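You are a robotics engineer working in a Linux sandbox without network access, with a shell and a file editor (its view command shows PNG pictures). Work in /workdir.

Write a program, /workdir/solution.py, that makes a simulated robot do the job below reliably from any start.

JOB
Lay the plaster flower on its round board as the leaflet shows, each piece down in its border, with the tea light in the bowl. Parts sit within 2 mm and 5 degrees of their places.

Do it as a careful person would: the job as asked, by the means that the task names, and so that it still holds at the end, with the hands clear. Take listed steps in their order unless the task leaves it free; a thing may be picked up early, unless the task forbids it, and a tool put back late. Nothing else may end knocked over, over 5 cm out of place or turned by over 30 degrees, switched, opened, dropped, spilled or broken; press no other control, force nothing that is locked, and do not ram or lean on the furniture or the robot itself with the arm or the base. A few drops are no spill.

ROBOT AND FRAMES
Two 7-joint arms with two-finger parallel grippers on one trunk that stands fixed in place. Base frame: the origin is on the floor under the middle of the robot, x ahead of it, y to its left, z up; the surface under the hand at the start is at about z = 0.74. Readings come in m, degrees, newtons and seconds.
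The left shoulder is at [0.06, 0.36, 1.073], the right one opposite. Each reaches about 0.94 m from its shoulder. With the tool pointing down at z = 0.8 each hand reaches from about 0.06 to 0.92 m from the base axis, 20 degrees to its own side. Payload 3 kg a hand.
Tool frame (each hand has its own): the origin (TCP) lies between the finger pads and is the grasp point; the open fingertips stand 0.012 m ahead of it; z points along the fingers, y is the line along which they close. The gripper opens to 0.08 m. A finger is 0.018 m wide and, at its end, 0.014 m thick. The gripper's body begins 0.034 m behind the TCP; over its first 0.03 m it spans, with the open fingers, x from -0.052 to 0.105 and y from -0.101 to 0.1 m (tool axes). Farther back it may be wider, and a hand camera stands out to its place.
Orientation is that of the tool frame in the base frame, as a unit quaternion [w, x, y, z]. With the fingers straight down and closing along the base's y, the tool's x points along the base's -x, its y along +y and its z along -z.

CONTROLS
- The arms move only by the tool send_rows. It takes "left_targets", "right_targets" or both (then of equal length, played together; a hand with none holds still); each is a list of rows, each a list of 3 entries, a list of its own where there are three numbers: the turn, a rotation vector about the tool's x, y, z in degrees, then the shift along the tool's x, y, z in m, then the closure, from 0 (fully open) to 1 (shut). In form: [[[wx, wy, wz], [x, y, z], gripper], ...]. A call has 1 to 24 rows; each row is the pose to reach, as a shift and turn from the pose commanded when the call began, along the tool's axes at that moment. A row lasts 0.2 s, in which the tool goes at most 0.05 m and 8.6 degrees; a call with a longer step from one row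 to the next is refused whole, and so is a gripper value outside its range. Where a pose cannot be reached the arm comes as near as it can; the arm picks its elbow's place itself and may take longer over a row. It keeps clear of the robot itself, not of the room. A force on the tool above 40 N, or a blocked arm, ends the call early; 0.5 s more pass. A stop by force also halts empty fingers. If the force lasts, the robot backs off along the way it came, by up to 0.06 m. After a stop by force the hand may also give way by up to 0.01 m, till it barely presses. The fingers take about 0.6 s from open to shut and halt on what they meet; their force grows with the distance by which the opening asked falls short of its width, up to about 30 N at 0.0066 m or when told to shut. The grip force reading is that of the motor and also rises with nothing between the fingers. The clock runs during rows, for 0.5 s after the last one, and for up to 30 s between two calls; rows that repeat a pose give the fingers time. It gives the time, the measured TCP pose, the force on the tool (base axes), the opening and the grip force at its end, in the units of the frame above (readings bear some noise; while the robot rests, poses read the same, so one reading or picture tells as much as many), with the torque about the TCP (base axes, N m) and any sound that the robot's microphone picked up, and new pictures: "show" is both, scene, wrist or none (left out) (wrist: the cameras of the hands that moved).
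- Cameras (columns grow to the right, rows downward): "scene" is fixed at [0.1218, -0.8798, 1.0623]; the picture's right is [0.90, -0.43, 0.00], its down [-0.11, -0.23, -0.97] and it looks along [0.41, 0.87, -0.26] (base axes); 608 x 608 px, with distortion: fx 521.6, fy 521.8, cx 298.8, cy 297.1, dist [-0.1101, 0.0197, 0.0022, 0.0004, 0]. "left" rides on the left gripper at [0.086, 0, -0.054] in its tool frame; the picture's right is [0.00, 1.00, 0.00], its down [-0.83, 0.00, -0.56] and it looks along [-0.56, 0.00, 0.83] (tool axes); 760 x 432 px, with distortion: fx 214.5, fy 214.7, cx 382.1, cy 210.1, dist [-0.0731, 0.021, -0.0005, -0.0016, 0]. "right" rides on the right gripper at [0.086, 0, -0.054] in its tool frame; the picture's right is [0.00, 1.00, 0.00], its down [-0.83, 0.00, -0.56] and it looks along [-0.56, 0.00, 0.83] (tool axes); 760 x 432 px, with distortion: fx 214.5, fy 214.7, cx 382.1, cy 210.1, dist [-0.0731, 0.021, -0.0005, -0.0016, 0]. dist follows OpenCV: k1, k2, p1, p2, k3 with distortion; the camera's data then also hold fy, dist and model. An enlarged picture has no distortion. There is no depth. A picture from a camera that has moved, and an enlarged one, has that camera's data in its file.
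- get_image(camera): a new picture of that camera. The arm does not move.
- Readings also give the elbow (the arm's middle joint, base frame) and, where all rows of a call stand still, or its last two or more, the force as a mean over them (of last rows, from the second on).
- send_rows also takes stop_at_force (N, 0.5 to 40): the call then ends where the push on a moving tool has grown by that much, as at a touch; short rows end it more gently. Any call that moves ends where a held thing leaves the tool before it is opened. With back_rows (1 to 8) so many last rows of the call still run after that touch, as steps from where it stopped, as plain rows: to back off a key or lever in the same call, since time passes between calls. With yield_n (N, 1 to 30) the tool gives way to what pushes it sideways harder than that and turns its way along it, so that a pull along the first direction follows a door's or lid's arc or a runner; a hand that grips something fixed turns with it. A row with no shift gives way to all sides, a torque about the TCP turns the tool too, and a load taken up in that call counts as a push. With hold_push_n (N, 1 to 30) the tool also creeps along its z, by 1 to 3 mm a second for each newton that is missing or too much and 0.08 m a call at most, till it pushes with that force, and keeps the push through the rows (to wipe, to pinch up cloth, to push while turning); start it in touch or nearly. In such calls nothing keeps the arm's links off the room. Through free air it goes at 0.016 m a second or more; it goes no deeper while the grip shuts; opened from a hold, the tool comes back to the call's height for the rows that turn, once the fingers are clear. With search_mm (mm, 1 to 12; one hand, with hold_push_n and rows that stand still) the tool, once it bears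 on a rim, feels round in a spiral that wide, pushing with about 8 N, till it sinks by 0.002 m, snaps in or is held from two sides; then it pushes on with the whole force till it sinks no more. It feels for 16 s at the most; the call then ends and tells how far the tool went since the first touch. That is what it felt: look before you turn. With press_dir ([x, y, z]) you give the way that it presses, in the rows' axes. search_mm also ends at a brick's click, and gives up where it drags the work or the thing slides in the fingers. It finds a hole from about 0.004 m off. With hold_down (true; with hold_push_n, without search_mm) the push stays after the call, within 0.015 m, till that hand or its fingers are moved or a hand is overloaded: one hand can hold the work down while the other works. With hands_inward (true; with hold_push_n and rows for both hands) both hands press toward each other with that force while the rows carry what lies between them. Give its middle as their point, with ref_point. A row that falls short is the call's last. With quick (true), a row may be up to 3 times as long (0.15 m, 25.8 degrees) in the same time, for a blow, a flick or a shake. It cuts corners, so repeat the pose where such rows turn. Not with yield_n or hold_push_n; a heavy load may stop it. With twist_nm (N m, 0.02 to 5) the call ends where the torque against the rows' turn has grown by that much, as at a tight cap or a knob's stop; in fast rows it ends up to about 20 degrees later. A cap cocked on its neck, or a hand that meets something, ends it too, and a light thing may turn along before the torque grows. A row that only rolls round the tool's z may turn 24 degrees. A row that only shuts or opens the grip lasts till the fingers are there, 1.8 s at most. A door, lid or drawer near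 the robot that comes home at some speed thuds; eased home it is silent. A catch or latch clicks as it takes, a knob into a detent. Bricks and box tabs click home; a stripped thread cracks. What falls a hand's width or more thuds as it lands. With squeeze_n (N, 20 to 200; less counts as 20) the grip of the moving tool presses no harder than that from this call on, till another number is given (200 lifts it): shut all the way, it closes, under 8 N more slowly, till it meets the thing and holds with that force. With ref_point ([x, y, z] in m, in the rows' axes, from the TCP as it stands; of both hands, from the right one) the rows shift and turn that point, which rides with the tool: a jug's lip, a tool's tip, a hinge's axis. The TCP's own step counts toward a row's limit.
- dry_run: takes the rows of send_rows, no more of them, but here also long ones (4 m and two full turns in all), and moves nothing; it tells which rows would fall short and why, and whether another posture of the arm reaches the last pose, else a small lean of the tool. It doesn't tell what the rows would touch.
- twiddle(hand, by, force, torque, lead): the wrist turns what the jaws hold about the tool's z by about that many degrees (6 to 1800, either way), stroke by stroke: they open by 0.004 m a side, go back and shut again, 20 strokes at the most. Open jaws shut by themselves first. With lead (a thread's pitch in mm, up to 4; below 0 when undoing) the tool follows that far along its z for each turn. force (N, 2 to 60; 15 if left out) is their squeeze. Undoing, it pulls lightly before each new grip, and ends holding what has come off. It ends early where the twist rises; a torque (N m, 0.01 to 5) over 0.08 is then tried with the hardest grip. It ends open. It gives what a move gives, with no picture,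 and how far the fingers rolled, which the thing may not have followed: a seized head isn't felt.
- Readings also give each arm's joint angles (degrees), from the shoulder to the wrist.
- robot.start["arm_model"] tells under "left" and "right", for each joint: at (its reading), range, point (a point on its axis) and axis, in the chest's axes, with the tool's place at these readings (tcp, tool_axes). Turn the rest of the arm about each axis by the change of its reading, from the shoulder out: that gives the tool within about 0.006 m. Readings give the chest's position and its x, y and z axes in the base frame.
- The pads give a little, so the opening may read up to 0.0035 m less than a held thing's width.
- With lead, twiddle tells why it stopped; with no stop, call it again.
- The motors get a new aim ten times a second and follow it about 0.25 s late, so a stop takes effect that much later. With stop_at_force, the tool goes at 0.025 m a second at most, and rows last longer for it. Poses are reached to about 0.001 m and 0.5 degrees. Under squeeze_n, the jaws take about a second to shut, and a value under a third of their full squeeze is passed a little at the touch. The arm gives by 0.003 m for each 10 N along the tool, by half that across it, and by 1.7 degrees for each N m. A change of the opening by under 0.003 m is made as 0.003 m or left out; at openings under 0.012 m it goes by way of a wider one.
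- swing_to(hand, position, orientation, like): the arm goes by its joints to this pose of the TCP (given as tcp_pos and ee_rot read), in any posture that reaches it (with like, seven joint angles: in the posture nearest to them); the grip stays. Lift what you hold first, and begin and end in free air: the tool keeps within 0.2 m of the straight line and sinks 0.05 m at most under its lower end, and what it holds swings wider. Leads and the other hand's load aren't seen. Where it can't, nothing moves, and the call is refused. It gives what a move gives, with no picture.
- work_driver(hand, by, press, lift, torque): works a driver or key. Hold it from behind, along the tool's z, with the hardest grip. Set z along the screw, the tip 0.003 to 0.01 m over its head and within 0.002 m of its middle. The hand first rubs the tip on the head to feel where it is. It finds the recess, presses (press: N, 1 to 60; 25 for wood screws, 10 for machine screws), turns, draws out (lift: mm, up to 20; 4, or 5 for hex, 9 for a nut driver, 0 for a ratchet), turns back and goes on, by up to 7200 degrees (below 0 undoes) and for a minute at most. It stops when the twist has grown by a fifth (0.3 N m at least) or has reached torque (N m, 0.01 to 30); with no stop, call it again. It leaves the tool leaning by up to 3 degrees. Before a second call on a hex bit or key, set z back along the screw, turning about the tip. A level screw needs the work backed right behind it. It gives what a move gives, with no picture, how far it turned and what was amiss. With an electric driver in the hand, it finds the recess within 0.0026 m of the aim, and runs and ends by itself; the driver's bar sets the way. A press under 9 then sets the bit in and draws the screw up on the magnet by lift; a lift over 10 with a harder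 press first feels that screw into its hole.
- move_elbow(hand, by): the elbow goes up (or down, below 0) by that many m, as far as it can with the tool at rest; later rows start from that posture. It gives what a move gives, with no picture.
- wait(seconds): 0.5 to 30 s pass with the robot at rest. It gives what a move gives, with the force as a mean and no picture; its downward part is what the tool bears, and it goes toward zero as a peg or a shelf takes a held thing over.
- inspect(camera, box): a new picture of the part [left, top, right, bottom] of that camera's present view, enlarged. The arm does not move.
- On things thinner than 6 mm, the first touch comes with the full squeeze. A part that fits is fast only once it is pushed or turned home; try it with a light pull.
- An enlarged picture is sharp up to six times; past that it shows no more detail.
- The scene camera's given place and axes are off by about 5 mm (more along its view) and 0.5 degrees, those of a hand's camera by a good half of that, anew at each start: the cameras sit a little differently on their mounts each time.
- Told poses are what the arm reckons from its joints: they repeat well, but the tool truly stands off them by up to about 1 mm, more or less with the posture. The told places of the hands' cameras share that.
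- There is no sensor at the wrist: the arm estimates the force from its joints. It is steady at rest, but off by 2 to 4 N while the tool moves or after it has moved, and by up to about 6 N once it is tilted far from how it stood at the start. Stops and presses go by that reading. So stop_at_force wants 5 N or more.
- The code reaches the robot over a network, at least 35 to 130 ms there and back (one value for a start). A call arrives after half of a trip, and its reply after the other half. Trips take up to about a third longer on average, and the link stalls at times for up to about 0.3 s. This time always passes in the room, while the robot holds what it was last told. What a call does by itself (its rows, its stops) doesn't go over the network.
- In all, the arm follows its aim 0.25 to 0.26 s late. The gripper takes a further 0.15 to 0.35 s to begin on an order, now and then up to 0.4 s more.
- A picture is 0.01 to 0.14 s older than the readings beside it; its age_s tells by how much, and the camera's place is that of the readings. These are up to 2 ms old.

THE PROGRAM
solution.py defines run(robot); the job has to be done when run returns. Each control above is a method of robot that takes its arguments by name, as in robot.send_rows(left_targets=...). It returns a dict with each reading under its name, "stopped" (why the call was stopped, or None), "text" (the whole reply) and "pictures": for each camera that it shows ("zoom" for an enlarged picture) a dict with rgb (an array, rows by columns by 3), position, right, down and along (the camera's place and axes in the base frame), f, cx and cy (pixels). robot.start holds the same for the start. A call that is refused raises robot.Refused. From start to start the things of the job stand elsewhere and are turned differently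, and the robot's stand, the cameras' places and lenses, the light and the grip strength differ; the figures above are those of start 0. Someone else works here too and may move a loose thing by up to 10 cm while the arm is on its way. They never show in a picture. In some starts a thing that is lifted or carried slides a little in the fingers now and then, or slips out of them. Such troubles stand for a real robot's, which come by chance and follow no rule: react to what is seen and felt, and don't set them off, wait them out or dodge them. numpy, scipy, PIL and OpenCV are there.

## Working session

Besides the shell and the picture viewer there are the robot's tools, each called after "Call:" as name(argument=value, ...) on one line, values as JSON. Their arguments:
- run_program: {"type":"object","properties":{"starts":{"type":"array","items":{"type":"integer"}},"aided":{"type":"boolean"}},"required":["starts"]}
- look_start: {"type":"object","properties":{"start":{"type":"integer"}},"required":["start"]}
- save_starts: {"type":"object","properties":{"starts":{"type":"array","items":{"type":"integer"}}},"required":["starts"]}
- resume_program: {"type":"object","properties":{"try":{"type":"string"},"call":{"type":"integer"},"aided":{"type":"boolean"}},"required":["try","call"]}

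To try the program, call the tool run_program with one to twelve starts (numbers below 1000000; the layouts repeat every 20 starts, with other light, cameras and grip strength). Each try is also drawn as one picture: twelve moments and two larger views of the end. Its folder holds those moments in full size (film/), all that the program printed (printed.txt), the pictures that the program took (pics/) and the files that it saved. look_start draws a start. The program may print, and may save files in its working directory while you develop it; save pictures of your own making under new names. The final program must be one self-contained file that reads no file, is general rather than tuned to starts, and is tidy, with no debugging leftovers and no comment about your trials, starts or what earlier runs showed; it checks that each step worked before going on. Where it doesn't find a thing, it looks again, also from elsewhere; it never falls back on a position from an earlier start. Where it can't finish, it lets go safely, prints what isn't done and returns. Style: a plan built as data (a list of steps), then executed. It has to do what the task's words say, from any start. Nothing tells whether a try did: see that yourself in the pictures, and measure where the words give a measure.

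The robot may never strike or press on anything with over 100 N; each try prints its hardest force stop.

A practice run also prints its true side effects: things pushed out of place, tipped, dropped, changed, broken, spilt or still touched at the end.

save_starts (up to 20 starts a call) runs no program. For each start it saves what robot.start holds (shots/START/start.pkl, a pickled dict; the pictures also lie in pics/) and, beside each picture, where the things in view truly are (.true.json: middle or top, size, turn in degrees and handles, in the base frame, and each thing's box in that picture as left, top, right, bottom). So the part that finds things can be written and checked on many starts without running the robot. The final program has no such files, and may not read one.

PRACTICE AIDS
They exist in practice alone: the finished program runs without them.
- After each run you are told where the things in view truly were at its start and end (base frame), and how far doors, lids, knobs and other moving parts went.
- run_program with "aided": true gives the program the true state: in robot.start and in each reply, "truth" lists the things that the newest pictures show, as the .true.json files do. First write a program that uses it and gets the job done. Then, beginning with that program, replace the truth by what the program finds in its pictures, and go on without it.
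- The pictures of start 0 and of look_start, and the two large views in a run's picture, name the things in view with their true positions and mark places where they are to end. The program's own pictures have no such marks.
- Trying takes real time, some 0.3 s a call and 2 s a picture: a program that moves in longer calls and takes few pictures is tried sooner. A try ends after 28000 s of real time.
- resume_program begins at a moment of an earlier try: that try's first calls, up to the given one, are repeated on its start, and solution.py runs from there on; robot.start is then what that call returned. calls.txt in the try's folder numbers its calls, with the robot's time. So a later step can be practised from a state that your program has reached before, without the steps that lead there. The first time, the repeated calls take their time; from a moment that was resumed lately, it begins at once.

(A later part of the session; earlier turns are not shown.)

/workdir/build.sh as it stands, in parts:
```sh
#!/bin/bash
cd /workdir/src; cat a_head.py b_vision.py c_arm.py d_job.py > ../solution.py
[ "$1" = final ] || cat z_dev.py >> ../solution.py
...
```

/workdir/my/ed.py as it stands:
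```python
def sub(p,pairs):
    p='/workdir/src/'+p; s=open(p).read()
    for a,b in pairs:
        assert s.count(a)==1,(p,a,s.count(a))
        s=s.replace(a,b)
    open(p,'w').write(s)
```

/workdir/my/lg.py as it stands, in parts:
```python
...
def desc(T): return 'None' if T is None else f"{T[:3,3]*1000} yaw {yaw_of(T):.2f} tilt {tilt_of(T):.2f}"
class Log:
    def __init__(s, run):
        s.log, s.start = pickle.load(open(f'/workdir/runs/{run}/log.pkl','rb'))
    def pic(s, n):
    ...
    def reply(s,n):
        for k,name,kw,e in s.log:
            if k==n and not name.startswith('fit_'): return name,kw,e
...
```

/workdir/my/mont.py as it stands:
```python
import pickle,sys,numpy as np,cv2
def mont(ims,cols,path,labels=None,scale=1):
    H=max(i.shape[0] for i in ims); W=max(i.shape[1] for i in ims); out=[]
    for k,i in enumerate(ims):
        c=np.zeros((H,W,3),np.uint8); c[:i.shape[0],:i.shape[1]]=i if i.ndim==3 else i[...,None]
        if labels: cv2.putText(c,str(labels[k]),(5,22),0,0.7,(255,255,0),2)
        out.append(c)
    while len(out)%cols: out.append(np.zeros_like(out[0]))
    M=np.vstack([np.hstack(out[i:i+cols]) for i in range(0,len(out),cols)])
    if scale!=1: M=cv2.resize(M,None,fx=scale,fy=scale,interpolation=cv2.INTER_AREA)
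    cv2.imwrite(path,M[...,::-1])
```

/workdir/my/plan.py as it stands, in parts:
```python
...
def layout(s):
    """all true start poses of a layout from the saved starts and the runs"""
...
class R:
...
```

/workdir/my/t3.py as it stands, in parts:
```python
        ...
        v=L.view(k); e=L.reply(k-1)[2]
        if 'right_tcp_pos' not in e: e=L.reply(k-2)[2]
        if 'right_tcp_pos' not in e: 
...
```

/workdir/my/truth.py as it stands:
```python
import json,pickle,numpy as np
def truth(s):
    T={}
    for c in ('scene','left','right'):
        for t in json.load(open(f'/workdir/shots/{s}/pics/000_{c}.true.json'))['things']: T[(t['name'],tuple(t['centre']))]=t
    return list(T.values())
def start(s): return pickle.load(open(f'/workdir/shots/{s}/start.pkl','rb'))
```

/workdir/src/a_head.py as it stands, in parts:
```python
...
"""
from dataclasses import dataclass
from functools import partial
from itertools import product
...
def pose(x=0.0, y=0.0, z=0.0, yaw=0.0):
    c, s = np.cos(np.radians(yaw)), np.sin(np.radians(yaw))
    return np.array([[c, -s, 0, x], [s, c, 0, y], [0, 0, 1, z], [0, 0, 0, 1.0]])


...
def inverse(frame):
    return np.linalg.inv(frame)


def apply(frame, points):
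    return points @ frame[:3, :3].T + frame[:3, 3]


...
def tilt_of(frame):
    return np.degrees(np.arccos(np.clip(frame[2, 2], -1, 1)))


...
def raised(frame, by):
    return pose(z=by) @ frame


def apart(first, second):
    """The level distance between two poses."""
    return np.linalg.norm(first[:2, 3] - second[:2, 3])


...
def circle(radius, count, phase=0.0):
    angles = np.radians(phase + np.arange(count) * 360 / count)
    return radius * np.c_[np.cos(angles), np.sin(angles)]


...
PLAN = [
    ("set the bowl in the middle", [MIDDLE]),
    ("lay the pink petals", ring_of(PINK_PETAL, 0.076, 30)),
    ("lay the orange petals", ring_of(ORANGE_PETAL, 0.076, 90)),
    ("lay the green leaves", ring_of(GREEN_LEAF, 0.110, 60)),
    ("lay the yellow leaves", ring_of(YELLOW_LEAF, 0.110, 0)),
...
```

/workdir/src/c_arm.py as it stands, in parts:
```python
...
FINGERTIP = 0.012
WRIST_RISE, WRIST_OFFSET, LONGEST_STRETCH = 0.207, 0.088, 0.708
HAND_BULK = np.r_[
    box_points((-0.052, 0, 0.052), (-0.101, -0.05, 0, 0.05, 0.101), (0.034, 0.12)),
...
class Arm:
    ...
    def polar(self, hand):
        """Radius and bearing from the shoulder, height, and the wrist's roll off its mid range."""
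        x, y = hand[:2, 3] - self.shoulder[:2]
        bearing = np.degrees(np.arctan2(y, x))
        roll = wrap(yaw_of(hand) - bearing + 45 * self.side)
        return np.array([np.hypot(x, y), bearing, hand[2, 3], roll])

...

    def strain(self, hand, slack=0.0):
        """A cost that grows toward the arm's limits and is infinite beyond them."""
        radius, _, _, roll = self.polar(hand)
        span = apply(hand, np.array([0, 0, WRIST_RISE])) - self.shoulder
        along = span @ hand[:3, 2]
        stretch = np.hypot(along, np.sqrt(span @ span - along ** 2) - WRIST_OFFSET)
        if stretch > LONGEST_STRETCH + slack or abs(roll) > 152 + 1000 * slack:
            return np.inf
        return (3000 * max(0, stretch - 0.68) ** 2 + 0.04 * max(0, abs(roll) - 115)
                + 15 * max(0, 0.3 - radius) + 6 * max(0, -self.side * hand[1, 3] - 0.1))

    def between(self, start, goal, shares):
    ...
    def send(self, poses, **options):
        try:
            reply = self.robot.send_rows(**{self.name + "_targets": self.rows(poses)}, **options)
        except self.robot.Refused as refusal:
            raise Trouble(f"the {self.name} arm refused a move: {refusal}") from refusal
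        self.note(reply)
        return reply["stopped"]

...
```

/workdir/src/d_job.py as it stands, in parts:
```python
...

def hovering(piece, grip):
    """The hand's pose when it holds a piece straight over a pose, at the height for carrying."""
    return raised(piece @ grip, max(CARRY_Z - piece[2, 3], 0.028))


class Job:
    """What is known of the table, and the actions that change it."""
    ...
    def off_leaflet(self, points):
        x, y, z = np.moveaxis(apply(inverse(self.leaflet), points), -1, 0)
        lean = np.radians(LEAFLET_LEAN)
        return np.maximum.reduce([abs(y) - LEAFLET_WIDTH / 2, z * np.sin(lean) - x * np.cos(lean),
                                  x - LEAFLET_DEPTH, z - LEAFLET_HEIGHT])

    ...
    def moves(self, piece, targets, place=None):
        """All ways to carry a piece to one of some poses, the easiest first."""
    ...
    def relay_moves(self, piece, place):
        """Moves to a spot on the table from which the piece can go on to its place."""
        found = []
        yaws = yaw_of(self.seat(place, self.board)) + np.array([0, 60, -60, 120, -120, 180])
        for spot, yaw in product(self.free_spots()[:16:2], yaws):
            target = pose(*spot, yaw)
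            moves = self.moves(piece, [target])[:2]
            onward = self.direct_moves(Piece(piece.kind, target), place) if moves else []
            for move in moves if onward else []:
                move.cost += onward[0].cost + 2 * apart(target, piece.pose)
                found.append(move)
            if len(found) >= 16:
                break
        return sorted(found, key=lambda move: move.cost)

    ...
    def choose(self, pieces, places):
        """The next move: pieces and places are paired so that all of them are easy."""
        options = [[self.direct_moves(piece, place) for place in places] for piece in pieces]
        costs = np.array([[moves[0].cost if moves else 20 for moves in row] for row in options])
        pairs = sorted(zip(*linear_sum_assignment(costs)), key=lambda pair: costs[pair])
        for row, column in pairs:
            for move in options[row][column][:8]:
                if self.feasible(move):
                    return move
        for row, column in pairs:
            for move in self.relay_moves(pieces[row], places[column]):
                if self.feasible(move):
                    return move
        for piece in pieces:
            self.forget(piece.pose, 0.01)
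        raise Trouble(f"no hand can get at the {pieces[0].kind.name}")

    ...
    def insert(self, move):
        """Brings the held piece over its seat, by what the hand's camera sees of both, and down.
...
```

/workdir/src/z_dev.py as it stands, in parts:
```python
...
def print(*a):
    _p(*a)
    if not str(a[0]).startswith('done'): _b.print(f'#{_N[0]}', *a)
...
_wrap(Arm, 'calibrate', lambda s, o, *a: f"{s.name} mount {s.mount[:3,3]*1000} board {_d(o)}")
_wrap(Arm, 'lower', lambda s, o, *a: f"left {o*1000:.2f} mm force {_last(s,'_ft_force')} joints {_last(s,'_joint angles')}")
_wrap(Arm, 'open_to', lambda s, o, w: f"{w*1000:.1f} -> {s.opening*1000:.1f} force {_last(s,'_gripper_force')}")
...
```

```bash
cd /workdir && python3 - <<'E'
import sys; sys.path.insert(0,'my')
from lg import *
L=Log('009_start30')
for n in (165,169,170,171,172,173):
    name,kw,e=L.reply(n); print(n,name,len(kw.get('right_targets',[])),e.get('right_joint angles'),e.get('right_tcp_pos'),e.get('right_elbow'),e['text'][:200].replace('\n',' | '))
import glob,os
for d in sorted(glob.glob('runs/00[5-9]_*')):
    if not os.path.exists(d+'/log.pkl'): continue
    L=Log(os.path.basename(d)); out=[]
    for a in ('left','right'):
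        J=np.array([e[a+'_joint angles'] for k,n,kw,e in L.log if n=='send_rows']); E=np.array([e[a+'_elbow'] for k,n,kw,e in L.log if n=='send_rows'])
        out.append(f"{a[0]} j1 {J[:,0].min():.0f}..{J[:,0].max():.0f} j3 {J[:,2].min():.0f}..{J[:,2].max():.0f} j4 {J[:,3].max():.0f} j5 {J[:,4].min():.0f}..{J[:,4].max():.0f} elbow z {E[:,2].min():.2f} |y| {abs(E[:,1]).min():.2f}")
    print(d[5:],' ; '.join(out))
E
```

```text
165 send_rows 7 [17.1, 30.3, 21.3, 124.1, -22.6, 29.0, -95.9] [0.4887, -0.0018, 0.8025] [0.2671, -0.265, 1.307] time: 231.6 | left_tcp_pos: [0.381, 0.5198, 1.0409] | left_ee_rot: [-0.13, 0.004, 0.991, 0.006] | left_ft_force: [-1.4, 2.6, 1.0] | left_mean force: [-1.33, 2.56, 0.91] | left_torque: [-0.44, 0.0, 0.14] | left_op
169 dry_run 9 None None None every row is in reach
170 send_rows 22 [29.7, 1.0, -4.3, 173.7, 0.5, 5.5, 27.2] [0.3245, -0.2352, 0.8053] [0.139, -0.3221, 1.3869] time: 239.5 | left_tcp_pos: [0.381, 0.5197, 1.0409] | left_ee_rot: [-0.13, 0.004, 0.991, 0.006] | left_ft_force: [-0.8, 2.5, 0.5] | left_torque: [-0.31, 0.15, 0.17] | left_opening: 0.0467 | left_gripper_force: 0.
171 send_rows 3 [29.7, 1.1, -4.3, 173.7, 0.5, 5.5, 27.1] [0.3246, -0.2351, 0.8052] [0.14, -0.322, 1.387] time: 240.3 | left_tcp_pos: [0.381, 0.5198, 1.0409] | left_ee_rot: [-0.13, 0.004, 0.991, 0.006] | left_ft_force: [-0.7, 2.3, 0.6] | left_torque: [-0.29, 0.16, 0.16] | left_opening: 0.0467 | left_gripper_force: 0.
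172 dry_run 7 None None None every row is in reach
173 send_rows 6 [124.6, 27.6, -77.5, 167.2, 77.8, 27.6, -23.2] [0.3211, -0.2392, 0.8056] [0.0338, -0.1808, 1.3449] time: 245.1 | left_tcp_pos: [0.3811, 0.5196, 1.0409] | left_ee_rot: [-0.13, 0.004, 0.991, 0.006] | left_ft_force: [-2.1, 2.1, 0.1] | left_mean force: [-2.08, 2.07, 0.08] | left_torque: [-0.19, 0.03, 0.25] | left_
005_start21 l j1 -27..131 j3 -126..46 j4 174 j5 -56..98 elbow z 1.21 |y| 0.07 ; r j1 -34..34 j3 -13..48 j4 173 j5 -57..18 elbow z 1.28 |y| 0.24
005_start22 l j1 -28..51 j3 -31..23 j4 173 j5 -141..2 elbow z 1.28 |y| 0.20 ; r j1 -33..116 j3 -127..51 j4 174 j5 -56..94 elbow z 1.21 |y| 0.08
005_start23 l j1 -144..21 j3 -12..127 j4 164 j5 -77..1 elbow z 1.22 |y| 0.26 ; r j1 -32..44 j3 -25..41 j4 157 j5 -49..1 elbow z 1.19 |y| 0.19
006_start24 l j1 -119..22 j3 -12..147 j4 174 j5 -11..109 elbow z 1.10 |y| 0.05 ; r j1 -95..64 j3 -36..124 j4 170 j5 -39..97 elbow z 1.24 |y| 0.08
006_start26 l j1 -22..43 j3 -20..30 j4 168 j5 -32..8 elbow z 1.22 |y| 0.17 ; r j1 -29..120 j3 -134..28 j4 170 j5 -32..100 elbow z 1.19 |y| 0.09
006_start27 l j1 -40..29 j3 -12..43 j4 146 j5 -49..2 elbow z 1.11 |y| 0.22 ; r j1 -35..32 j3 -17..34 j4 149 j5 -36..9 elbow z 1.07 |y| 0.15
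006_start29 l j1 -38..54 j3 -29..42 j4 170 j5 -63..12 elbow z 1.13 |y| 0.10 ; r j1 -61..40 j3 -6..48 j4 172 j5 -67..8 elbow z 1.25 |y| 0.16
006_start36 l j1 -28..31 j3 -16..36 j4 150 j5 -38..6 elbow z 1.12 |y| 0.21 ; r j1 -34..41 j3 -11..36 j4 146 j5 -40..3 elbow z 1.15 |y| 0.15
006_start37 l j1 -31..30 j3 -16..36 j4 145 j5 -40..15 elbow z 1.14 |y| 0.21 ; r j1 -47..31 j3 -12..57 j4 155 j5 -46..12 elbow z 1.08 |y| 0.21
007_start25 l j1 -29..38 j3 -19..35 j4 167 j5 -37..14 elbow z 1.18 |y| 0.19 ; r j1 -32..42 j3 -34..30 j4 169 j5 -33..17 elbow z 1.23 |y| 0.23
007_start28 l j1 -34..31 j3 -13..46 j4 170 j5 -58..6 elbow z 1.20 |y| 0.21 ; r j1 -144..20 j3 -12..146 j4 166 j5 -50..87 elbow z 1.22 |y| 0.13
007_start30 l j1 -17..138 j3 -82..24 j4 172 j5 -33..127 elbow z 1.23 |y| 0.08 ; r j1 -27..124 j3 -124..33 j4 174 j5 -25..94 elbow z 1.21 |y| 0.07
007_start31 l j1 -32..54 j3 -24..30 j4 170 j5 -35..11 elbow z 1.19 |y| 0.17 ; r j1 -31..74 j3 -35..38 j4 167 j5 -24..27 elbow z 1.18 |y| 0.12
007_start47 l j1 -44..33 j3 -17..44 j4 146 j5 -44..1 elbow z 1.10 |y| 0.21 ; r j1 -38..30 j3 -14..35 j4 145 j5 -101..2 elbow z 1.09 |y| 0.16
007_start57 l j1 -24..35 j3 -25..32 j4 146 j5 -36..28 elbow z 1.14 |y| 0.20 ; r j1 -38..36 j3 -18..45 j4 155 j5 -40..9 elbow z 1.09 |y| 0.20
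008_start25 l j1 -4..8 j3 -20..-8 j4 145 j5 -14..-0 elbow z 1.39 |y| 0.36 ; r j1 -31..116 j3 -84..29 j4 174 j5 -26..94 elbow z 1.25 |y| 0.10
008_start28 l j1 -10..2 j3 -13..-2 j4 145 j5 -11..0 elbow z 1.39 |y| 0.36 ; r j1 -29..21 j3 -12..28 j4 146 j5 -13..1 elbow z 1.23 |y| 0.29
008_start30 l j1 -7..5 j3 -16..-5 j4 145 j5 -12..0 elbow z 1.39 |y| 0.36 ; r j1 -24..114 j3 -80..31 j4 171 j5 -19..76 elbow z 1.30 |y| 0.16
008_start57 l j1 -6..7 j3 -18..-6 j4 145 j5 -13..-0 elbow z 1.39 |y| 0.36 ; r j1 -26..34 j3 -18..29 j4 146 j5 -22..1 elbow z 1.24 |y| 0.22
009_start28 l j1 -36..31 j3 -13..48 j4 170 j5 -58..4 elbow z 1.20 |y| 0.21 ; r j1 -123..21 j3 -12..146 j4 166 j5 -56..78 elbow z 1.22 |y| 0.11
009_start30 l j1 -17..151 j3 -130..21 j4 174 j5 -19..99 elbow z 1.17 |y| 0.05 ; r j1 -27..150 j3 -139..33 j4 174 j5 -25..95 elbow z 1.21 |y| 0.07
009_start32 l j1 -41..41 j3 -16..40 j4 150 j5 -43..1 elbow z 1.15 |y| 0.15 ; r j1 -58..26 j3 -12..59 j4 172 j5 -61..18 elbow z 1.20 |y| 0.22
009_start33 l j1 -106..38 j3 -19..138 j4 174 j5 -45..96 elbow z 1.20 |y| 0.09 ; r j1 -18..143 j3 -133..25 j4 172 j5 -20..99 elbow z 1.17 |y| 0.05
009_start34 l j1 -79..22 j3 -13..95 j4 174 j5 -11..63 elbow z 1.29 |y| 0.14 ; r j1 -30..30 j3 -13..36 j4 146 j5 -18..1 elbow z 1.34 |y| 0.26
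009_start57 l j1 -24..36 j3 -26..30 j4 145 j5 -34..24 elbow z 1.14 |y| 0.16 ; r j1 -39..36 j3 -18..47 j4 155 j5 -39..8 elbow z 1.09 |y| 0.20
```

```bash
cd /workdir && python3 - <<'E'
import sys; sys.path.insert(0,'my')
from ed import sub
sub('c_arm.py',[
("WRIST_RISE, WRIST_OFFSET, LONGEST_STRETCH = 0.207, 0.088, 0.708\n","WRIST_RISE, WRIST_OFFSET = 0.207, 0.088\nSHORTEST_STRETCH, LONGEST_STRETCH = 0.228, 0.708\n"),
("""    def strain(self, hand, slack=0.0):
        \"\"\"A cost that grows toward the arm's limits and is infinite beyond them.\"\"\"
        radius, _, _, roll = self.polar(hand)
        span = apply(hand, np.array([0, 0, WRIST_RISE])) - self.shoulder
        along = span @ hand[:3, 2]
        stretch = np.hypot(along, np.sqrt(span @ span - along ** 2) - WRIST_OFFSET)
        if stretch > LONGEST_STRETCH + slack or abs(roll) > 152 + 1000 * slack:
            return np.inf
        return (3000 * max(0, stretch - 0.68) ** 2 + 0.04 * max(0, abs(roll) - 115)
                + 15 * max(0, 0.3 - radius) + 6 * max(0, -self.side * hand[1, 3] - 0.1))
""","""    def stretch(self, hand):
        \"\"\"The distance from the shoulder to the wrist.\"\"\"
        span = apply(hand, np.array([0, 0, WRIST_RISE])) - self.shoulder
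        along = span @ hand[:3, 2]
        return np.hypot(along, np.sqrt(span @ span - along ** 2) - WRIST_OFFSET)

    def strain(self, hand, slack=0.0):
        \"\"\"The cost of having the hand at a pose and just over it; infinite beyond the arm's limits.\"\"\"
        stretch, roll = self.stretch(hand), self.polar(hand)[3]
        if stretch > LONGEST_STRETCH + slack or abs(roll) > 152 + 1000 * slack:
            return np.inf
        return (3000 * max(0, stretch - 0.68) ** 2 + 0.04 * max(0, abs(roll) - 115)
                + 150 * max(0, SHORTEST_STRETCH - self.stretch(raised(hand, 0.045)))
                + 6 * max(0, -self.side * hand[1, 3] - 0.1))
"""),
])
sub('d_job.py',[
("""def hovering(piece, grip):""","""def varied(moves, each):
    \"\"\"The first few of some moves for each arm and each lean of the hand.\"\"\"
    taken = Counter()
    for move in moves:
        taken[move.arm, round(tilt_of(move.grip))] += 1
        if taken[move.arm, round(tilt_of(move.grip))] <= each:
            yield move


def hovering(piece, grip):"""),
("            for move in options[row][column][:8]:","            for move in varied(options[row][column], 3):"),
("            for move in self.relay_moves(pieces[row], places[column]):","            for move in varied(self.relay_moves(pieces[row], places[column]), 4):"),
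("            moves = self.moves(piece, [target])[:2]","            moves = list(varied(self.moves(piece, [target]), 1))"),
("            if len(found) >= 16:","            if len(found) >= 60:"),
])
sub('a_head.py',[("from dataclasses import dataclass\n","from collections import Counter\nfrom dataclasses import dataclass\n")])
E
./build.sh; time python3 my/plan.py
```

```text
0 14 4s 
1 14 5s 
2 14 3s r:pink c1.7 lean0 w38 lw71 | l:pink c3.5 lean22 w38 lw186 | r:orange c2.1 lean0 w38 lw54 | l:orange c2.6 lean0 w38 lw179 | l:yellow c1.2 lean8 w29 lw77
3 14 3s 
4 14 5s l:lamp c1.9 lean15 w54 lw131 | r:pink c1.7 lean0 w38 lw125 | l:orange-RELAY c5.9 lean-10 w62 lw179 | r:yellow c1.7 lean0 w29 lw162 | r:tea c1.1 lean8 w38 lw120
5 14 3s 
6 14 2s r:pink c3.4 lean8 w38 lw192 | r:green c2.1 lean15 w29 lw244
7 14 2s r:pink c2.5 lean8 w38 lw56 | r:orange c2.1 lean15 w38 lw49 | r:green c2.9 lean15 w29 lw33 | l:yellow-RELAY c9.4 lean-10 w46 lw243 | r:yellow c4.7 lean22 w29 lw40 | r:tea c4.1 lean22 w38 lw132
8 14 2s 
9 14 5s l:green c1.6 lean0 w29 lw75
10 14 5s r:pink c1.6 lean0 w38 lw48 | l:pink c5.3 lean22 w38 lw203 | l:orange c1.6 lean0 w38 lw115 | r:orange c2.1 lean0 w38 lw177 | l:green c3.1 lean0 w29 lw55
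11 14 5s l:yellow-RELAY c2.7 lean0 w46 lw236
12 14 3s r:green c2.8 lean8 w29 lw136 | l:yellow c2.5 lean0 w29 lw226
13 14 5s r:orange c2.7 lean15 w38 lw86 | l:green c1.6 lean0 w29 lw237 | r:yellow c1.6 lean0 w29 lw189
14 14 5s l:lamp c1.9 lean15 w54 lw173
15 14 4s l:yellow c1.9 lean0 w29 lw219
16 14 3s 
17 14 6s l:pink-RELAY c3.0 lean0 w62 lw221 | r:green-RELAY c5.7 lean-20 w29 lw257 | l:yellow c2.0 lean0 w29 lw48
18 14 3s r:orange c1.6 lean0 w38 lw175 | l:green c1.7 lean0 w29 lw71
19 14 3s r:pink c1.5 lean0 w38 lw128 | r:orange c2.1 lean0 w38 lw132 | r:tea c1.9 lean15 w38 lw178
real	1m16.828s
user	1m16.825s
sys	0m0.108s
```

```bash
cd /workdir && cat > my/plan2.py <<'E'
import sys; sys.path.insert(0,'/workdir/my')
from plan import *
rng=np.random.default_rng(1)
def sim2(s):
    r=R(); r.start=start(s); J=Job(r); J.loose,J.board,J.leaflet=layout(s)
    J.known_table=[p.pose[:2,3] for p in J.loose]; J.tubs=[]
    for a in J.arms: a.hand=a.rest; a.can_follow=lambda g:True
    J.make_room_for=lambda a:None; J.forget=lambda *a:None
    n=bad=hi=0
    for name,places in PLAN:
        for _ in range(8):
            op=[p for p in places if p not in J.laid]; pcs=[p for p in J.loose if p.kind is places[0].kind]
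            if not op or not pcs: break
            m=J.choose(pcs,op); keep=m.piece.pose
            for k in range(3):
                a=rng.uniform(0,360); d=rng.uniform(0.05,0.1); P=pose(*circle(d,1,a)[0])@keep@pose(yaw=rng.uniform(-20,20))
                if apart(P,J.board)<0.148+0.035 or J.off_leaflet(P[:3,3][None])[0]<0.04 or any(apart(P,q.pose)<0.06 for q in J.loose if q is not m.piece): continue
                m.piece.pose=P; n+=1
                try:
                    mm=J.choose([m.piece],op)
                    if mm.cost>7: hi+=1; print('   high',s,m.piece.kind.name,desc(P),f'{mm.cost:.1f}',mm.arm.name,'direct' if mm.place else 'relay',f'lean {tilt_of(mm.grip):.0f}')
                except Trouble: bad+=1; print('   FAIL',s,m.piece.kind.name,desc(P),'leaflet gap %.3f'%J.off_leaflet(P[:3,3][None])[0],'radii',[round(a.polar(P)[0],2) for a in J.arms])
            m.piece.pose=keep
            if m.place: J.loose.remove(m.piece); J.laid[m.place]=inverse(J.board)@m.target
            else: m.piece.pose=m.target
    print(s,n,bad,hi,flush=True)
for s in map(int,sys.argv[1:]): sim2(s)
E
(python3 my/plan2.py 0 1 2 3 4 5 6 7 8 9 > /tmp/p1.txt & python3 my/plan2.py 10 11 12 13 14 15 16 17 18 19 > /tmp/p2.txt; wait); cat /tmp/p1.txt /tmp/p2.txt
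```

```text
0 35 0 0
1 36 0 0
2 31 0 0
3 33 0 0
4 31 0 0
5 36 0 0
   FAIL 6 yellow leaf [751.43 194.93 740.  ] yaw 46.24 tilt 0.00 leaflet gap 0.097 radii [np.float64(0.71), np.float64(0.89)]
6 26 1 0
   FAIL 7 green leaf [ 896.38 -367.82  740.  ] yaw 62.32 tilt 0.00 leaflet gap 0.047 radii [np.float64(1.11), np.float64(0.84)]
   FAIL 7 yellow leaf [925.98 179.98 740.  ] yaw -101.28 tilt 0.00 leaflet gap 0.081 radii [np.float64(0.88), np.float64(1.02)]
   high 7 yellow leaf [829.34 123.84 740.  ] yaw -121.45 tilt 0.00 9.1 left relay lean 10
7 36 2 1
8 31 0 0
9 34 0 0
   FAIL 10 yellow leaf [702.85 320.58 740.  ] yaw -134.59 tilt 0.00 leaflet gap 0.079 radii [np.float64(0.64), np.float64(0.94)]
   high 10 yellow leaf [669.14 292.49 740.  ] yaw -70.73 tilt 0.00 7.3 left relay lean 20
10 34 1 1
11 32 0 0
   high 12 green leaf [ 733.42 -283.27  740.  ] yaw -38.24 tilt 0.00 8.6 right relay lean 30
   FAIL 12 green leaf [ 733.4  -255.44  740.  ] yaw -46.89 tilt 0.00 leaflet gap 0.046 radii [np.float64(0.91), np.float64(0.68)]
12 31 1 1
   high 13 orange petal [ 262.3  -418.47  740.  ] yaw -137.74 tilt 0.00 9.9 right direct lean 22
13 34 0 1
14 30 0 0
15 35 0 0
16 36 0 0
17 36 0 0
   FAIL 18 tea light [ 761.49 -465.    740.  ] yaw -84.23 tilt 0.00 leaflet gap 0.056 radii [np.float64(1.08), np.float64(0.71)]
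18 36 1 0
   high 19 orange petal [ 651.96 -214.92  740.  ] yaw 43.89 tilt 0.00 9.3 right relay lean 30
19 34 0 1
```

Call:
run_program(starts=[28,30,57,34,35,38,39])

```text
start 28: the program ran to its end; ended at 501 s after 355 calls; force stops 0; side effects: none; picture: runs/010_start28/film.png
truly, at the start (base frame, m): flower board middle [0.525, -0.05, 0.749], turned -90.0 degrees; pink plaster petal middle [0.425, 0.145, 0.749], turned 23.0 degrees; orange plaster petal middle [0.616, -0.308, 0.749], turned 35.0 degrees; pink plaster petal middle [0.371, 0.354, 0.749], turned 9.0 degrees; orange plaster petal middle [0.395, -0.309, 0.749], turned -31.0 degrees; pink plaster petal middle [0.516, 0.158, 0.749], turned -34.0 degrees; orange plaster petal middle [0.397, -0.235, 0.749], turned -170.0 degrees; green plaster leaf middle [0.54, -0.277, 0.749], turned 178.0 degrees; yellow plaster leaf middle [0.502, 0.415, 0.749], turned -115.0 degrees; green plaster leaf middle [0.399, -0.383, 0.749], turned -30.0 degrees; yellow plaster leaf middle [0.582, 0.243, 0.749], turned 123.0 degrees; green plaster leaf middle [0.508, -0.5, 0.749], turned -132.0 degrees; yellow plaster leaf middle [0.515, 0.333, 0.749], turned -15.0 degrees; lamp bowl middle [0.602, 0.323, 0.751], turned 114.0 degrees; tea light middle [0.723, -0.419, 0.749], turned 159.0 degrees; leaflet middle [0.818, 0.015, 0.873], turned -95.0 degrees
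truly, at the end (base frame, m): flower board middle [0.525, -0.05, 0.749], turned -90.0 degrees; pink plaster petal middle [0.463, -0.014, 0.761], turned 150.0 degrees; orange plaster petal middle [0.525, 0.02, 0.761], turned 90.0 degrees; pink plaster petal middle [0.587, -0.015, 0.761], turned 30.0 degrees; orange plaster petal middle [0.586, -0.086, 0.761], turned -30.0 degrees; pink plaster petal middle [0.525, -0.12, 0.761], turned -90.0 degrees; orange plaster petal middle [0.463, -0.085, 0.761], turned -150.0 degrees; green plaster leaf middle [0.58, 0.045, 0.761], turned -120.0 degrees; yellow plaster leaf middle [0.635, -0.051, 0.761], turned 180.0 degrees; green plaster leaf middle [0.414, -0.05, 0.761], turned 0.0 degrees; yellow plaster leaf middle [0.471, -0.145, 0.761], turned 60.0 degrees; green plaster leaf middle [0.58, -0.145, 0.761], turned -60.0 degrees; yellow plaster leaf middle [0.47, 0.046, 0.761], turned -60.0 degrees; lamp bowl middle [0.525, -0.05, 0.763], turned 99.0 degrees; tea light middle [0.524, -0.05, 0.775], turned -171.0 degrees
#355 the flower is laid

start 30: the program ran to its end; ended at 620 s after 424 calls; force stops 0; side effects: none; picture: runs/010_start30/film.png
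truly, at the start (base frame, m): flower board middle [0.422, 0.036, 0.749], turned -89.0 degrees; pink plaster petal middle [0.273, 0.403, 0.749], turned -13.0 degrees; orange plaster petal middle [0.475, -0.173, 0.749], turned -30.0 degrees; pink plaster petal middle [0.234, 0.01, 0.749], turned -91.0 degrees; orange plaster petal middle [0.314, -0.24, 0.749], turned -5.0 degrees; pink plaster petal middle [0.276, 0.231, 0.749], turned -4.0 degrees; orange plaster petal middle [0.344, -0.456, 0.749], turned -91.0 degrees; green plaster leaf middle [0.297, -0.38, 0.749], turned -46.0 degrees; yellow plaster leaf middle [0.607, 0.294, 0.749], turned -61.0 degrees; green plaster leaf middle [0.301, -0.163, 0.749], turned -26.0 degrees; yellow plaster leaf middle [0.648, 0.381, 0.749], turned -147.0 degrees; green plaster leaf middle [0.542, -0.242, 0.749], turned -170.0 degrees; yellow plaster leaf middle [0.513, 0.26, 0.749], turned 174.0 degrees; lamp bowl middle [0.488, 0.479, 0.751], turned 51.0 degrees; tea light middle [0.429, -0.286, 0.749], turned -160.0 degrees; leaflet middle [0.714, 0.032, 0.873], turned -90.0 degrees
truly, at the end (base frame, m): flower board middle [0.422, 0.036, 0.749], turned -89.0 degrees; pink plaster petal middle [0.36, 0.07, 0.761], turned 151.0 degrees; orange plaster petal middle [0.484, 0.002, 0.761], turned -29.0 degrees; pink plaster petal middle [0.423, -0.034, 0.761], turned -89.0 degrees; orange plaster petal middle [0.42, 0.107, 0.761], turned 91.0 degrees; pink plaster petal middle [0.482, 0.073, 0.761], turned 31.0 degrees; orange plaster petal middle [0.361, -0.001, 0.761], turned -149.0 degrees; green plaster leaf middle [0.478, -0.058, 0.761], turned -59.0 degrees; yellow plaster leaf middle [0.369, -0.06, 0.761],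 turned -119.0 degrees; green plaster leaf middle [0.312, 0.033, 0.761], turned 1.0 degrees; yellow plaster leaf middle [0.531, 0.038, 0.761], turned -178.0 degrees; green plaster leaf middle [0.474, 0.132, 0.761], turned -119.0 degrees; yellow plaster leaf middle [0.364, 0.13, 0.761], turned 121.0 degrees; lamp bowl middle [0.422, 0.035, 0.763], turned -39.0 degrees; tea light middle [0.422, 0.035, 0.775], turned -114.0 degrees
#66 trying again: the lamp bowl isn't where it was
#209 trying again: the right arm was stopped: stopped in row 5 (right hand): the held thing left the tool; the commanded pose is now the measured one
#424 the flower is laid

start 57: the program ran to its end; ended at 581 s after 415 calls; force stops 0; side effects: none; picture: runs/010_start57/film.png
truly, at the start (base frame, m): flower board middle [0.644, 0.048, 0.749], turned -91.0 degrees; pink plaster petal middle [0.525, 0.255, 0.749], turned 4.0 degrees; orange plaster petal middle [0.542, -0.272, 0.749], turned 172.0 degrees; pink plaster petal middle [0.653, 0.264, 0.749], turned -129.0 degrees; orange plaster petal middle [0.452, -0.215, 0.749], turned -16.0 degrees; pink plaster petal middle [0.755, 0.264, 0.749], turned 100.0 degrees; orange plaster petal middle [0.626, -0.435, 0.749], turned -90.0 degrees; green plaster leaf middle [0.866, -0.235, 0.749], turned -129.0 degrees; yellow plaster leaf middle [0.548, 0.338, 0.749], turned 85.0 degrees; green plaster leaf middle [0.455, -0.377, 0.749], turned -110.0 degrees; yellow plaster leaf middle [0.804, 0.365, 0.749], turned 63.0 degrees; green plaster leaf middle [0.722, -0.221, 0.749], turned -174.0 degrees; yellow plaster leaf middle [0.56, 0.439, 0.749], turned 6.0 degrees; lamp bowl middle [0.671, 0.492, 0.751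], turned -118.0 degrees; tea light middle [0.702, -0.335, 0.749], turned -84.0 degrees
truly, at the end (base frame, m): flower board middle [0.644, 0.048, 0.749], turned -91.0 degrees; pink plaster petal middle [0.706, 0.081, 0.761], turned 29.0 degrees; orange plaster petal middle [0.581, 0.014, 0.761], turned -151.0 degrees; pink plaster petal middle [0.643, -0.023, 0.761], turned -91.0 degrees; orange plaster petal middle [0.645, 0.118, 0.761], turned 88.0 degrees; pink plaster petal middle [0.583, 0.084, 0.761], turned 149.0 degrees; orange plaster petal middle [0.704, 0.01, 0.761], turned -31.0 degrees; green plaster leaf middle [0.702, 0.142, 0.761], turned -121.0 degrees; yellow plaster leaf middle [0.587, -0.047, 0.761], turned 59.0 degrees; green plaster leaf middle [0.697, -0.049, 0.761], turned -61.0 degrees; yellow plaster leaf middle [0.753, 0.045, 0.761], turned -2.0 degrees; green plaster leaf middle [0.533, 0.05, 0.761], turned 179.0 degrees; yellow plaster leaf middle [0.591, 0.145, 0.761], turned -62.0 degrees; lamp bowl middle [0.644, 0.048, 0.763], turned -154.0 degrees; tea light middle [0.643, 0.048, 0.775], turned -56.0 degrees
#70 trying again: the left arm was stopped: stopped in row 8 (left hand): the held thing left the tool; the commanded pose is now the measured one
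#214 trying again: the orange petal isn't where it was
#415 the flower is laid

start 34: the program ran to its end; ended at 508 s after 362 calls; force stops 0; side effects: none; picture: runs/010_start34/film.png
truly, at the start (base frame, m): flower board middle [0.454, 0.055, 0.749], turned -91.0 degrees; pink plaster petal middle [0.357, 0.267, 0.749], turned 12.0 degrees; orange plaster petal middle [0.392, -0.379, 0.749], turned -106.0 degrees; pink plaster petal middle [0.6, 0.289, 0.749], turned -8.0 degrees; orange plaster petal middle [0.605, -0.156, 0.749], turned 124.0 degrees; pink plaster petal middle [0.447, 0.443, 0.749], turned -82.0 degrees; orange plaster petal middle [0.409, -0.161, 0.749], turned -93.0 degrees; green plaster leaf middle [0.534, -0.32, 0.749], turned -61.0 degrees; yellow plaster leaf middle [0.353, 0.475, 0.749], turned 66.0 degrees; green plaster leaf middle [0.527, -0.204, 0.749], turned -58.0 degrees; yellow plaster leaf middle [0.514, 0.261, 0.749], turned -20.0 degrees; green plaster leaf middle [0.633, -0.237, 0.749], turned -151.0 degrees; yellow plaster leaf middle [0.593, 0.401, 0.749], turned 170.0 degrees; lamp bowl middle [0.321, 0.376, 0.751], turned -176.0 degrees; tea light middle [0.33, -0.176, 0.749], turned 109.0 degrees; leaflet middle [0.817, 0.137, 0.873], turned -82.0 degrees
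truly, at the end (base frame, m): flower board middle [0.454, 0.055, 0.749], turned -91.0 degrees; pink plaster petal middle [0.516, 0.089, 0.761], turned 30.0 degrees; orange plaster petal middle [0.515, 0.019, 0.761], turned -31.0 degrees; pink plaster petal middle [0.453, -0.015, 0.761], turned -91.0 degrees; orange plaster petal middle [0.455, 0.126, 0.761], turned 89.0 degrees; pink plaster petal middle [0.393, 0.091, 0.761], turned 149.0 degrees; orange plaster petal middle [0.392, 0.02, 0.761], turned -151.0 degrees; green plaster leaf middle [0.344, 0.056, 0.761], turned -1.0 degrees; yellow plaster leaf middle [0.564, 0.055, 0.761], turned -1.0 degrees; green plaster leaf middle [0.509, -0.041, 0.761], turned -61.0 degrees; yellow plaster leaf middle [0.4, 0.151, 0.761], turned -60.0 degrees; green plaster leaf middle [0.51, 0.149, 0.761], turned -120.0 degrees; yellow plaster leaf middle [0.399, -0.039, 0.761], turned 59.0 degrees; lamp bowl middle [0.454, 0.055, 0.763], turned 123.0 degrees; tea light middle [0.454, 0.055, 0.775], turned 139.0 degrees
#93 trying again: the pink petal isn't where it was
#362 the flower is laid

start 35: the program ran to its end; ended at 533 s after 366 calls; force stops 0; side effects: none; picture: runs/010_start35/film.png
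truly, at the start (base frame, m): flower board middle [0.519, 0.032, 0.749], turned -174.0 degrees; pink plaster petal middle [0.369, 0.275, 0.749], turned -167.0 degrees; orange plaster petal middle [0.603, -0.429, 0.749], turned -1.0 degrees; pink plaster petal middle [0.409, 0.47, 0.749], turned 64.0 degrees; orange plaster petal middle [0.46, -0.422, 0.749], turned 88.0 degrees; pink plaster petal middle [0.512, 0.273, 0.749], turned -3.0 degrees; orange plaster petal middle [0.657, -0.201, 0.749], turned 176.0 degrees; green plaster leaf middle [0.363, -0.319, 0.749], turned -37.0 degrees; yellow plaster leaf middle [0.698, 0.379, 0.749], turned -118.0 degrees; green plaster leaf middle [0.727, -0.267, 0.749], turned -111.0 degrees; yellow plaster leaf middle [0.614, 0.321, 0.749], turned -96.0 degrees; green plaster leaf middle [0.426, -0.274, 0.749], turned 85.0 degrees; yellow plaster leaf middle [0.401, 0.356, 0.749], turned -75.0 degrees; lamp bowl middle [0.552, 0.408, 0.751], turned -60.0 degrees; tea light middle [0.549, -0.304, 0.749], turned -87.0 degrees; leaflet middle [0.813, 0.056, 0.873], turned -94.0 degrees
truly, at the end (base frame, m): flower board middle [0.519, 0.032, 0.749], turned -174.0 degrees; pink plaster petal middle [0.449, 0.024, 0.761], turned -174.0 degrees; orange plaster petal middle [0.589, 0.039, 0.761], turned 6.0 degrees; pink plaster petal middle [0.548, 0.096, 0.761], turned 66.0 degrees; orange plaster petal middle [0.477, 0.089, 0.761], turned 126.0 degrees; pink plaster petal middle [0.561, -0.025, 0.761], turned -54.0 degrees; orange plaster petal middle [0.49, -0.033, 0.761], turned -114.0 degrees; green plaster leaf middle [0.62, -0.013, 0.761], turned -24.0 degrees; yellow plaster leaf middle [0.418, 0.077, 0.761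], turned 156.0 degrees; green plaster leaf middle [0.508, 0.141, 0.761], turned -84.0 degrees; yellow plaster leaf middle [0.609, 0.096, 0.761], turned -144.0 degrees; green plaster leaf middle [0.43, -0.033, 0.761], turned 36.0 degrees; yellow plaster leaf middle [0.531, -0.078, 0.761], turned -84.0 degrees; lamp bowl middle [0.519, 0.032, 0.763], turned -111.0 degrees; tea light middle [0.519, 0.032, 0.775], turned -51.0 degrees
#62 trying again: the lamp bowl isn't where it was
#366 the flower is laid

start 38: the program ran to its end; ended at 522 s after 378 calls; force stops 0; side effects: none; picture: runs/010_start38/film.png
truly, at the start (base frame, m): flower board middle [0.475, -0.1, 0.749], turned -90.0 degrees; pink plaster petal middle [0.31, 0.098, 0.749], turned -159.0 degrees; orange plaster petal middle [0.438, -0.554, 0.749], turned -7.0 degrees; pink plaster petal middle [0.636, 0.102, 0.749], turned 139.0 degrees; orange plaster petal middle [0.462, -0.352, 0.749], turned 91.0 degrees; pink plaster petal middle [0.48, 0.281, 0.749], turned -104.0 degrees; orange plaster petal middle [0.38, -0.304, 0.749], turned -14.0 degrees; green plaster leaf middle [0.465, -0.459, 0.749], turned 138.0 degrees; yellow plaster leaf middle [0.686, 0.236, 0.749], turned 80.0 degrees; green plaster leaf middle [0.375, -0.454, 0.749], turned -79.0 degrees; yellow plaster leaf middle [0.398, 0.282, 0.749], turned -35.0 degrees; green plaster leaf middle [0.278, -0.244, 0.749], turned 113.0 degrees; yellow plaster leaf middle [0.614, 0.203, 0.749], turned -29.0 degrees; lamp bowl middle [0.416, 0.122, 0.751], turned -48.0 degrees; tea light middle [0.696, -0.487, 0.749], turned -89.0 degrees; leaflet middle [0.777, -0.199, 0.873], turned -92.0 degrees
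truly, at the end (base frame, m): flower board middle [0.475, -0.1, 0.749], turned -90.0 degrees; pink plaster petal middle [0.414, -0.064, 0.761], turned 150.0 degrees; orange plaster petal middle [0.475, -0.029, 0.761], turned 90.0 degrees; pink plaster petal middle [0.536, -0.065, 0.761], turned 30.0 degrees; orange plaster petal middle [0.414, -0.136, 0.761], turned -150.0 degrees; pink plaster petal middle [0.475, -0.171, 0.761], turned -90.0 degrees; orange plaster petal middle [0.536, -0.135, 0.761], turned -30.0 degrees; green plaster leaf middle [0.364, -0.1, 0.761], turned 180.0 degrees; yellow plaster leaf middle [0.42, -0.195, 0.761], turned 60.0 degrees; green plaster leaf middle [0.529, -0.195, 0.761], turned -60.0 degrees; yellow plaster leaf middle [0.42, -0.004, 0.761], turned -60.0 degrees; green plaster leaf middle [0.53, -0.005, 0.761], turned 60.0 degrees; yellow plaster leaf middle [0.585, -0.1, 0.761], turned 0.0 degrees; lamp bowl middle [0.476, -0.1, 0.763], turned -47.0 degrees; tea light middle [0.476, -0.1, 0.775], turned -44.0 degrees
#151 trying again: the orange petal isn't where it was
#378 the flower is laid

start 39: the program ran to its end; ended at 511 s after 355 calls; force stops 0; side effects: none; picture: runs/010_start39/film.png
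truly, at the start (base frame, m): flower board middle [0.437, -0.114, 0.749], turned -88.0 degrees; pink plaster petal middle [0.55, 0.343, 0.749], turned -26.0 degrees; orange plaster petal middle [0.645, -0.554, 0.749], turned 115.0 degrees; pink plaster petal middle [0.522, 0.154, 0.749], turned -78.0 degrees; orange plaster petal middle [0.369, -0.31, 0.749], turned 179.0 degrees; pink plaster petal middle [0.64, 0.101, 0.749], turned -23.0 degrees; orange plaster petal middle [0.64, -0.278, 0.749], turned 45.0 degrees; green plaster leaf middle [0.566, -0.32, 0.749], turned -91.0 degrees; yellow plaster leaf middle [0.389, 0.172, 0.749], turned 17.0 degrees; green plaster leaf middle [0.37, -0.492, 0.749], turned -116.0 degrees; yellow plaster leaf middle [0.486, 0.239, 0.749], turned 134.0 degrees; green plaster leaf middle [0.56, -0.44, 0.749], turned 124.0 degrees; yellow plaster leaf middle [0.398, 0.289, 0.749], turned 102.0 degrees; lamp bowl middle [0.692, 0.241, 0.751], turned -7.0 degrees; tea light middle [0.327, -0.376, 0.749], turned -2.0 degrees; leaflet middle [0.812, -0.064, 0.873], turned -94.0 degrees
truly, at the end (base frame, m): flower board middle [0.437, -0.114, 0.749], turned -88.0 degrees; pink plaster petal middle [0.439, -0.185, 0.761], turned -89.0 degrees; orange plaster petal middle [0.435, -0.044, 0.761], turned 92.0 degrees; pink plaster petal middle [0.375, -0.081, 0.761], turned 152.0 degrees; orange plaster petal middle [0.376, -0.151, 0.761], turned -149.0 degrees; pink plaster petal middle [0.497, -0.077, 0.761], turned 31.0 degrees; orange plaster petal middle [0.498, -0.147, 0.761], turned -28.0 degrees; green plaster leaf middle [0.489, -0.018, 0.761], turned -118.0 degrees; yellow plaster leaf middle [0.547, -0.111, 0.761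], turned 2.0 degrees; green plaster leaf middle [0.494, -0.208, 0.761], turned -59.0 degrees; yellow plaster leaf middle [0.379, -0.02, 0.761], turned 121.0 degrees; green plaster leaf middle [0.327, -0.117, 0.761], turned -178.0 degrees; yellow plaster leaf middle [0.384, -0.211, 0.761], turned 61.0 degrees; lamp bowl middle [0.437, -0.114, 0.763], turned -51.0 degrees; tea light middle [0.438, -0.115, 0.775], turned 45.0 degrees
#355 the flower is laid
```

```bash
cd /workdir && ls runs/010_start39 runs/010_start39/film; ls runs/010_start39/pics | tail -4; du -sh runs; df -h /workdir | tail -1; tail -3 runs/010_start39/printed.txt; grep -h -A8 "choose: .* tea light" runs/010_*/dev.txt | grep -E "shut_on|see_held" | cut -c1-150
```

```text
runs/010_start39:
calls.txt
dev.txt
film
film.png
log.pkl
pics
printed.txt
solution.py

runs/010_start39/film:
00_0s.png
01_28s.png
02_60s.png
03_82s.png
04_111s.png
05_144s.png
06_178s.png
07_224s.png
08_278s.png
09_349s.png
10_431s.png
11_511s.png
396_zoom.json
396_zoom.png
397_zoom.json
397_zoom.png
3.3G	runs
/dev/vda        252G  4.8G   77G   6% /
#355 the flower is laid
   #325 t=473.8 shut_on: -> 36.5 force 21.1
   #329 t=480.6 see_held: grip [ 0.3   0.04 22.33] [ 0.01 -0.24] yaw 30.00 off [ 0.14 -0.52 26.57] yaw -0.06 tilt 0.45
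   #394 t=592.4 shut_on: -> 36.6 force 17.8
   #398 t=598.6 see_held: grip [-0.12 -0.15 22.44] [-0.19  0.72] yaw 60.00 off [ 0.81 -0.77 28.76] yaw -0.30 tilt 0.90
   #332 t=480.6 shut_on: -> 36.7 force 19.3
   #336 t=486.1 see_held: grip [-0.   -0.33 22.85] [0.01 0.6 ] yaw 90.00 off [-0.12  0.18 27.56] yaw -0.02 tilt 0.67
   #336 t=503.4 shut_on: -> 36.4 force 21.8
   #340 t=509.7 see_held: grip [-0.16 -0.09 21.55] [-0.04  0.59] yaw 60.00 off [-0.94  0.55 28.85] yaw 0.06 tilt 0.59
   #347 t=492.2 shut_on: -> 36.7 force 20.6
   #352 t=502.2 see_held: grip [-0.09  0.26 22.8 ] [-0.39  0.19] yaw 90.00 off [ 0.36 -0.87 27.6 ] yaw -0.40 tilt 0.36
   #325 t=483.5 shut_on: -> 36.5 force 16.0
   #329 t=489.6 see_held: grip [ 1.85  0.87 23.2 ] [-0.28 15.46] yaw 29.93 off [-0.55 -0.11 29.38] yaw 0.16 tilt 0.95
   #384 t=553.1 shut_on: -> 36.7 force 18.6
   #388 t=559.4 see_held: grip [-0.09 -1.21 21.69] [-0.39  0.44] yaw 60.00 off [ 1.49  1.24 28.72] yaw -0.38 tilt 0.39
```

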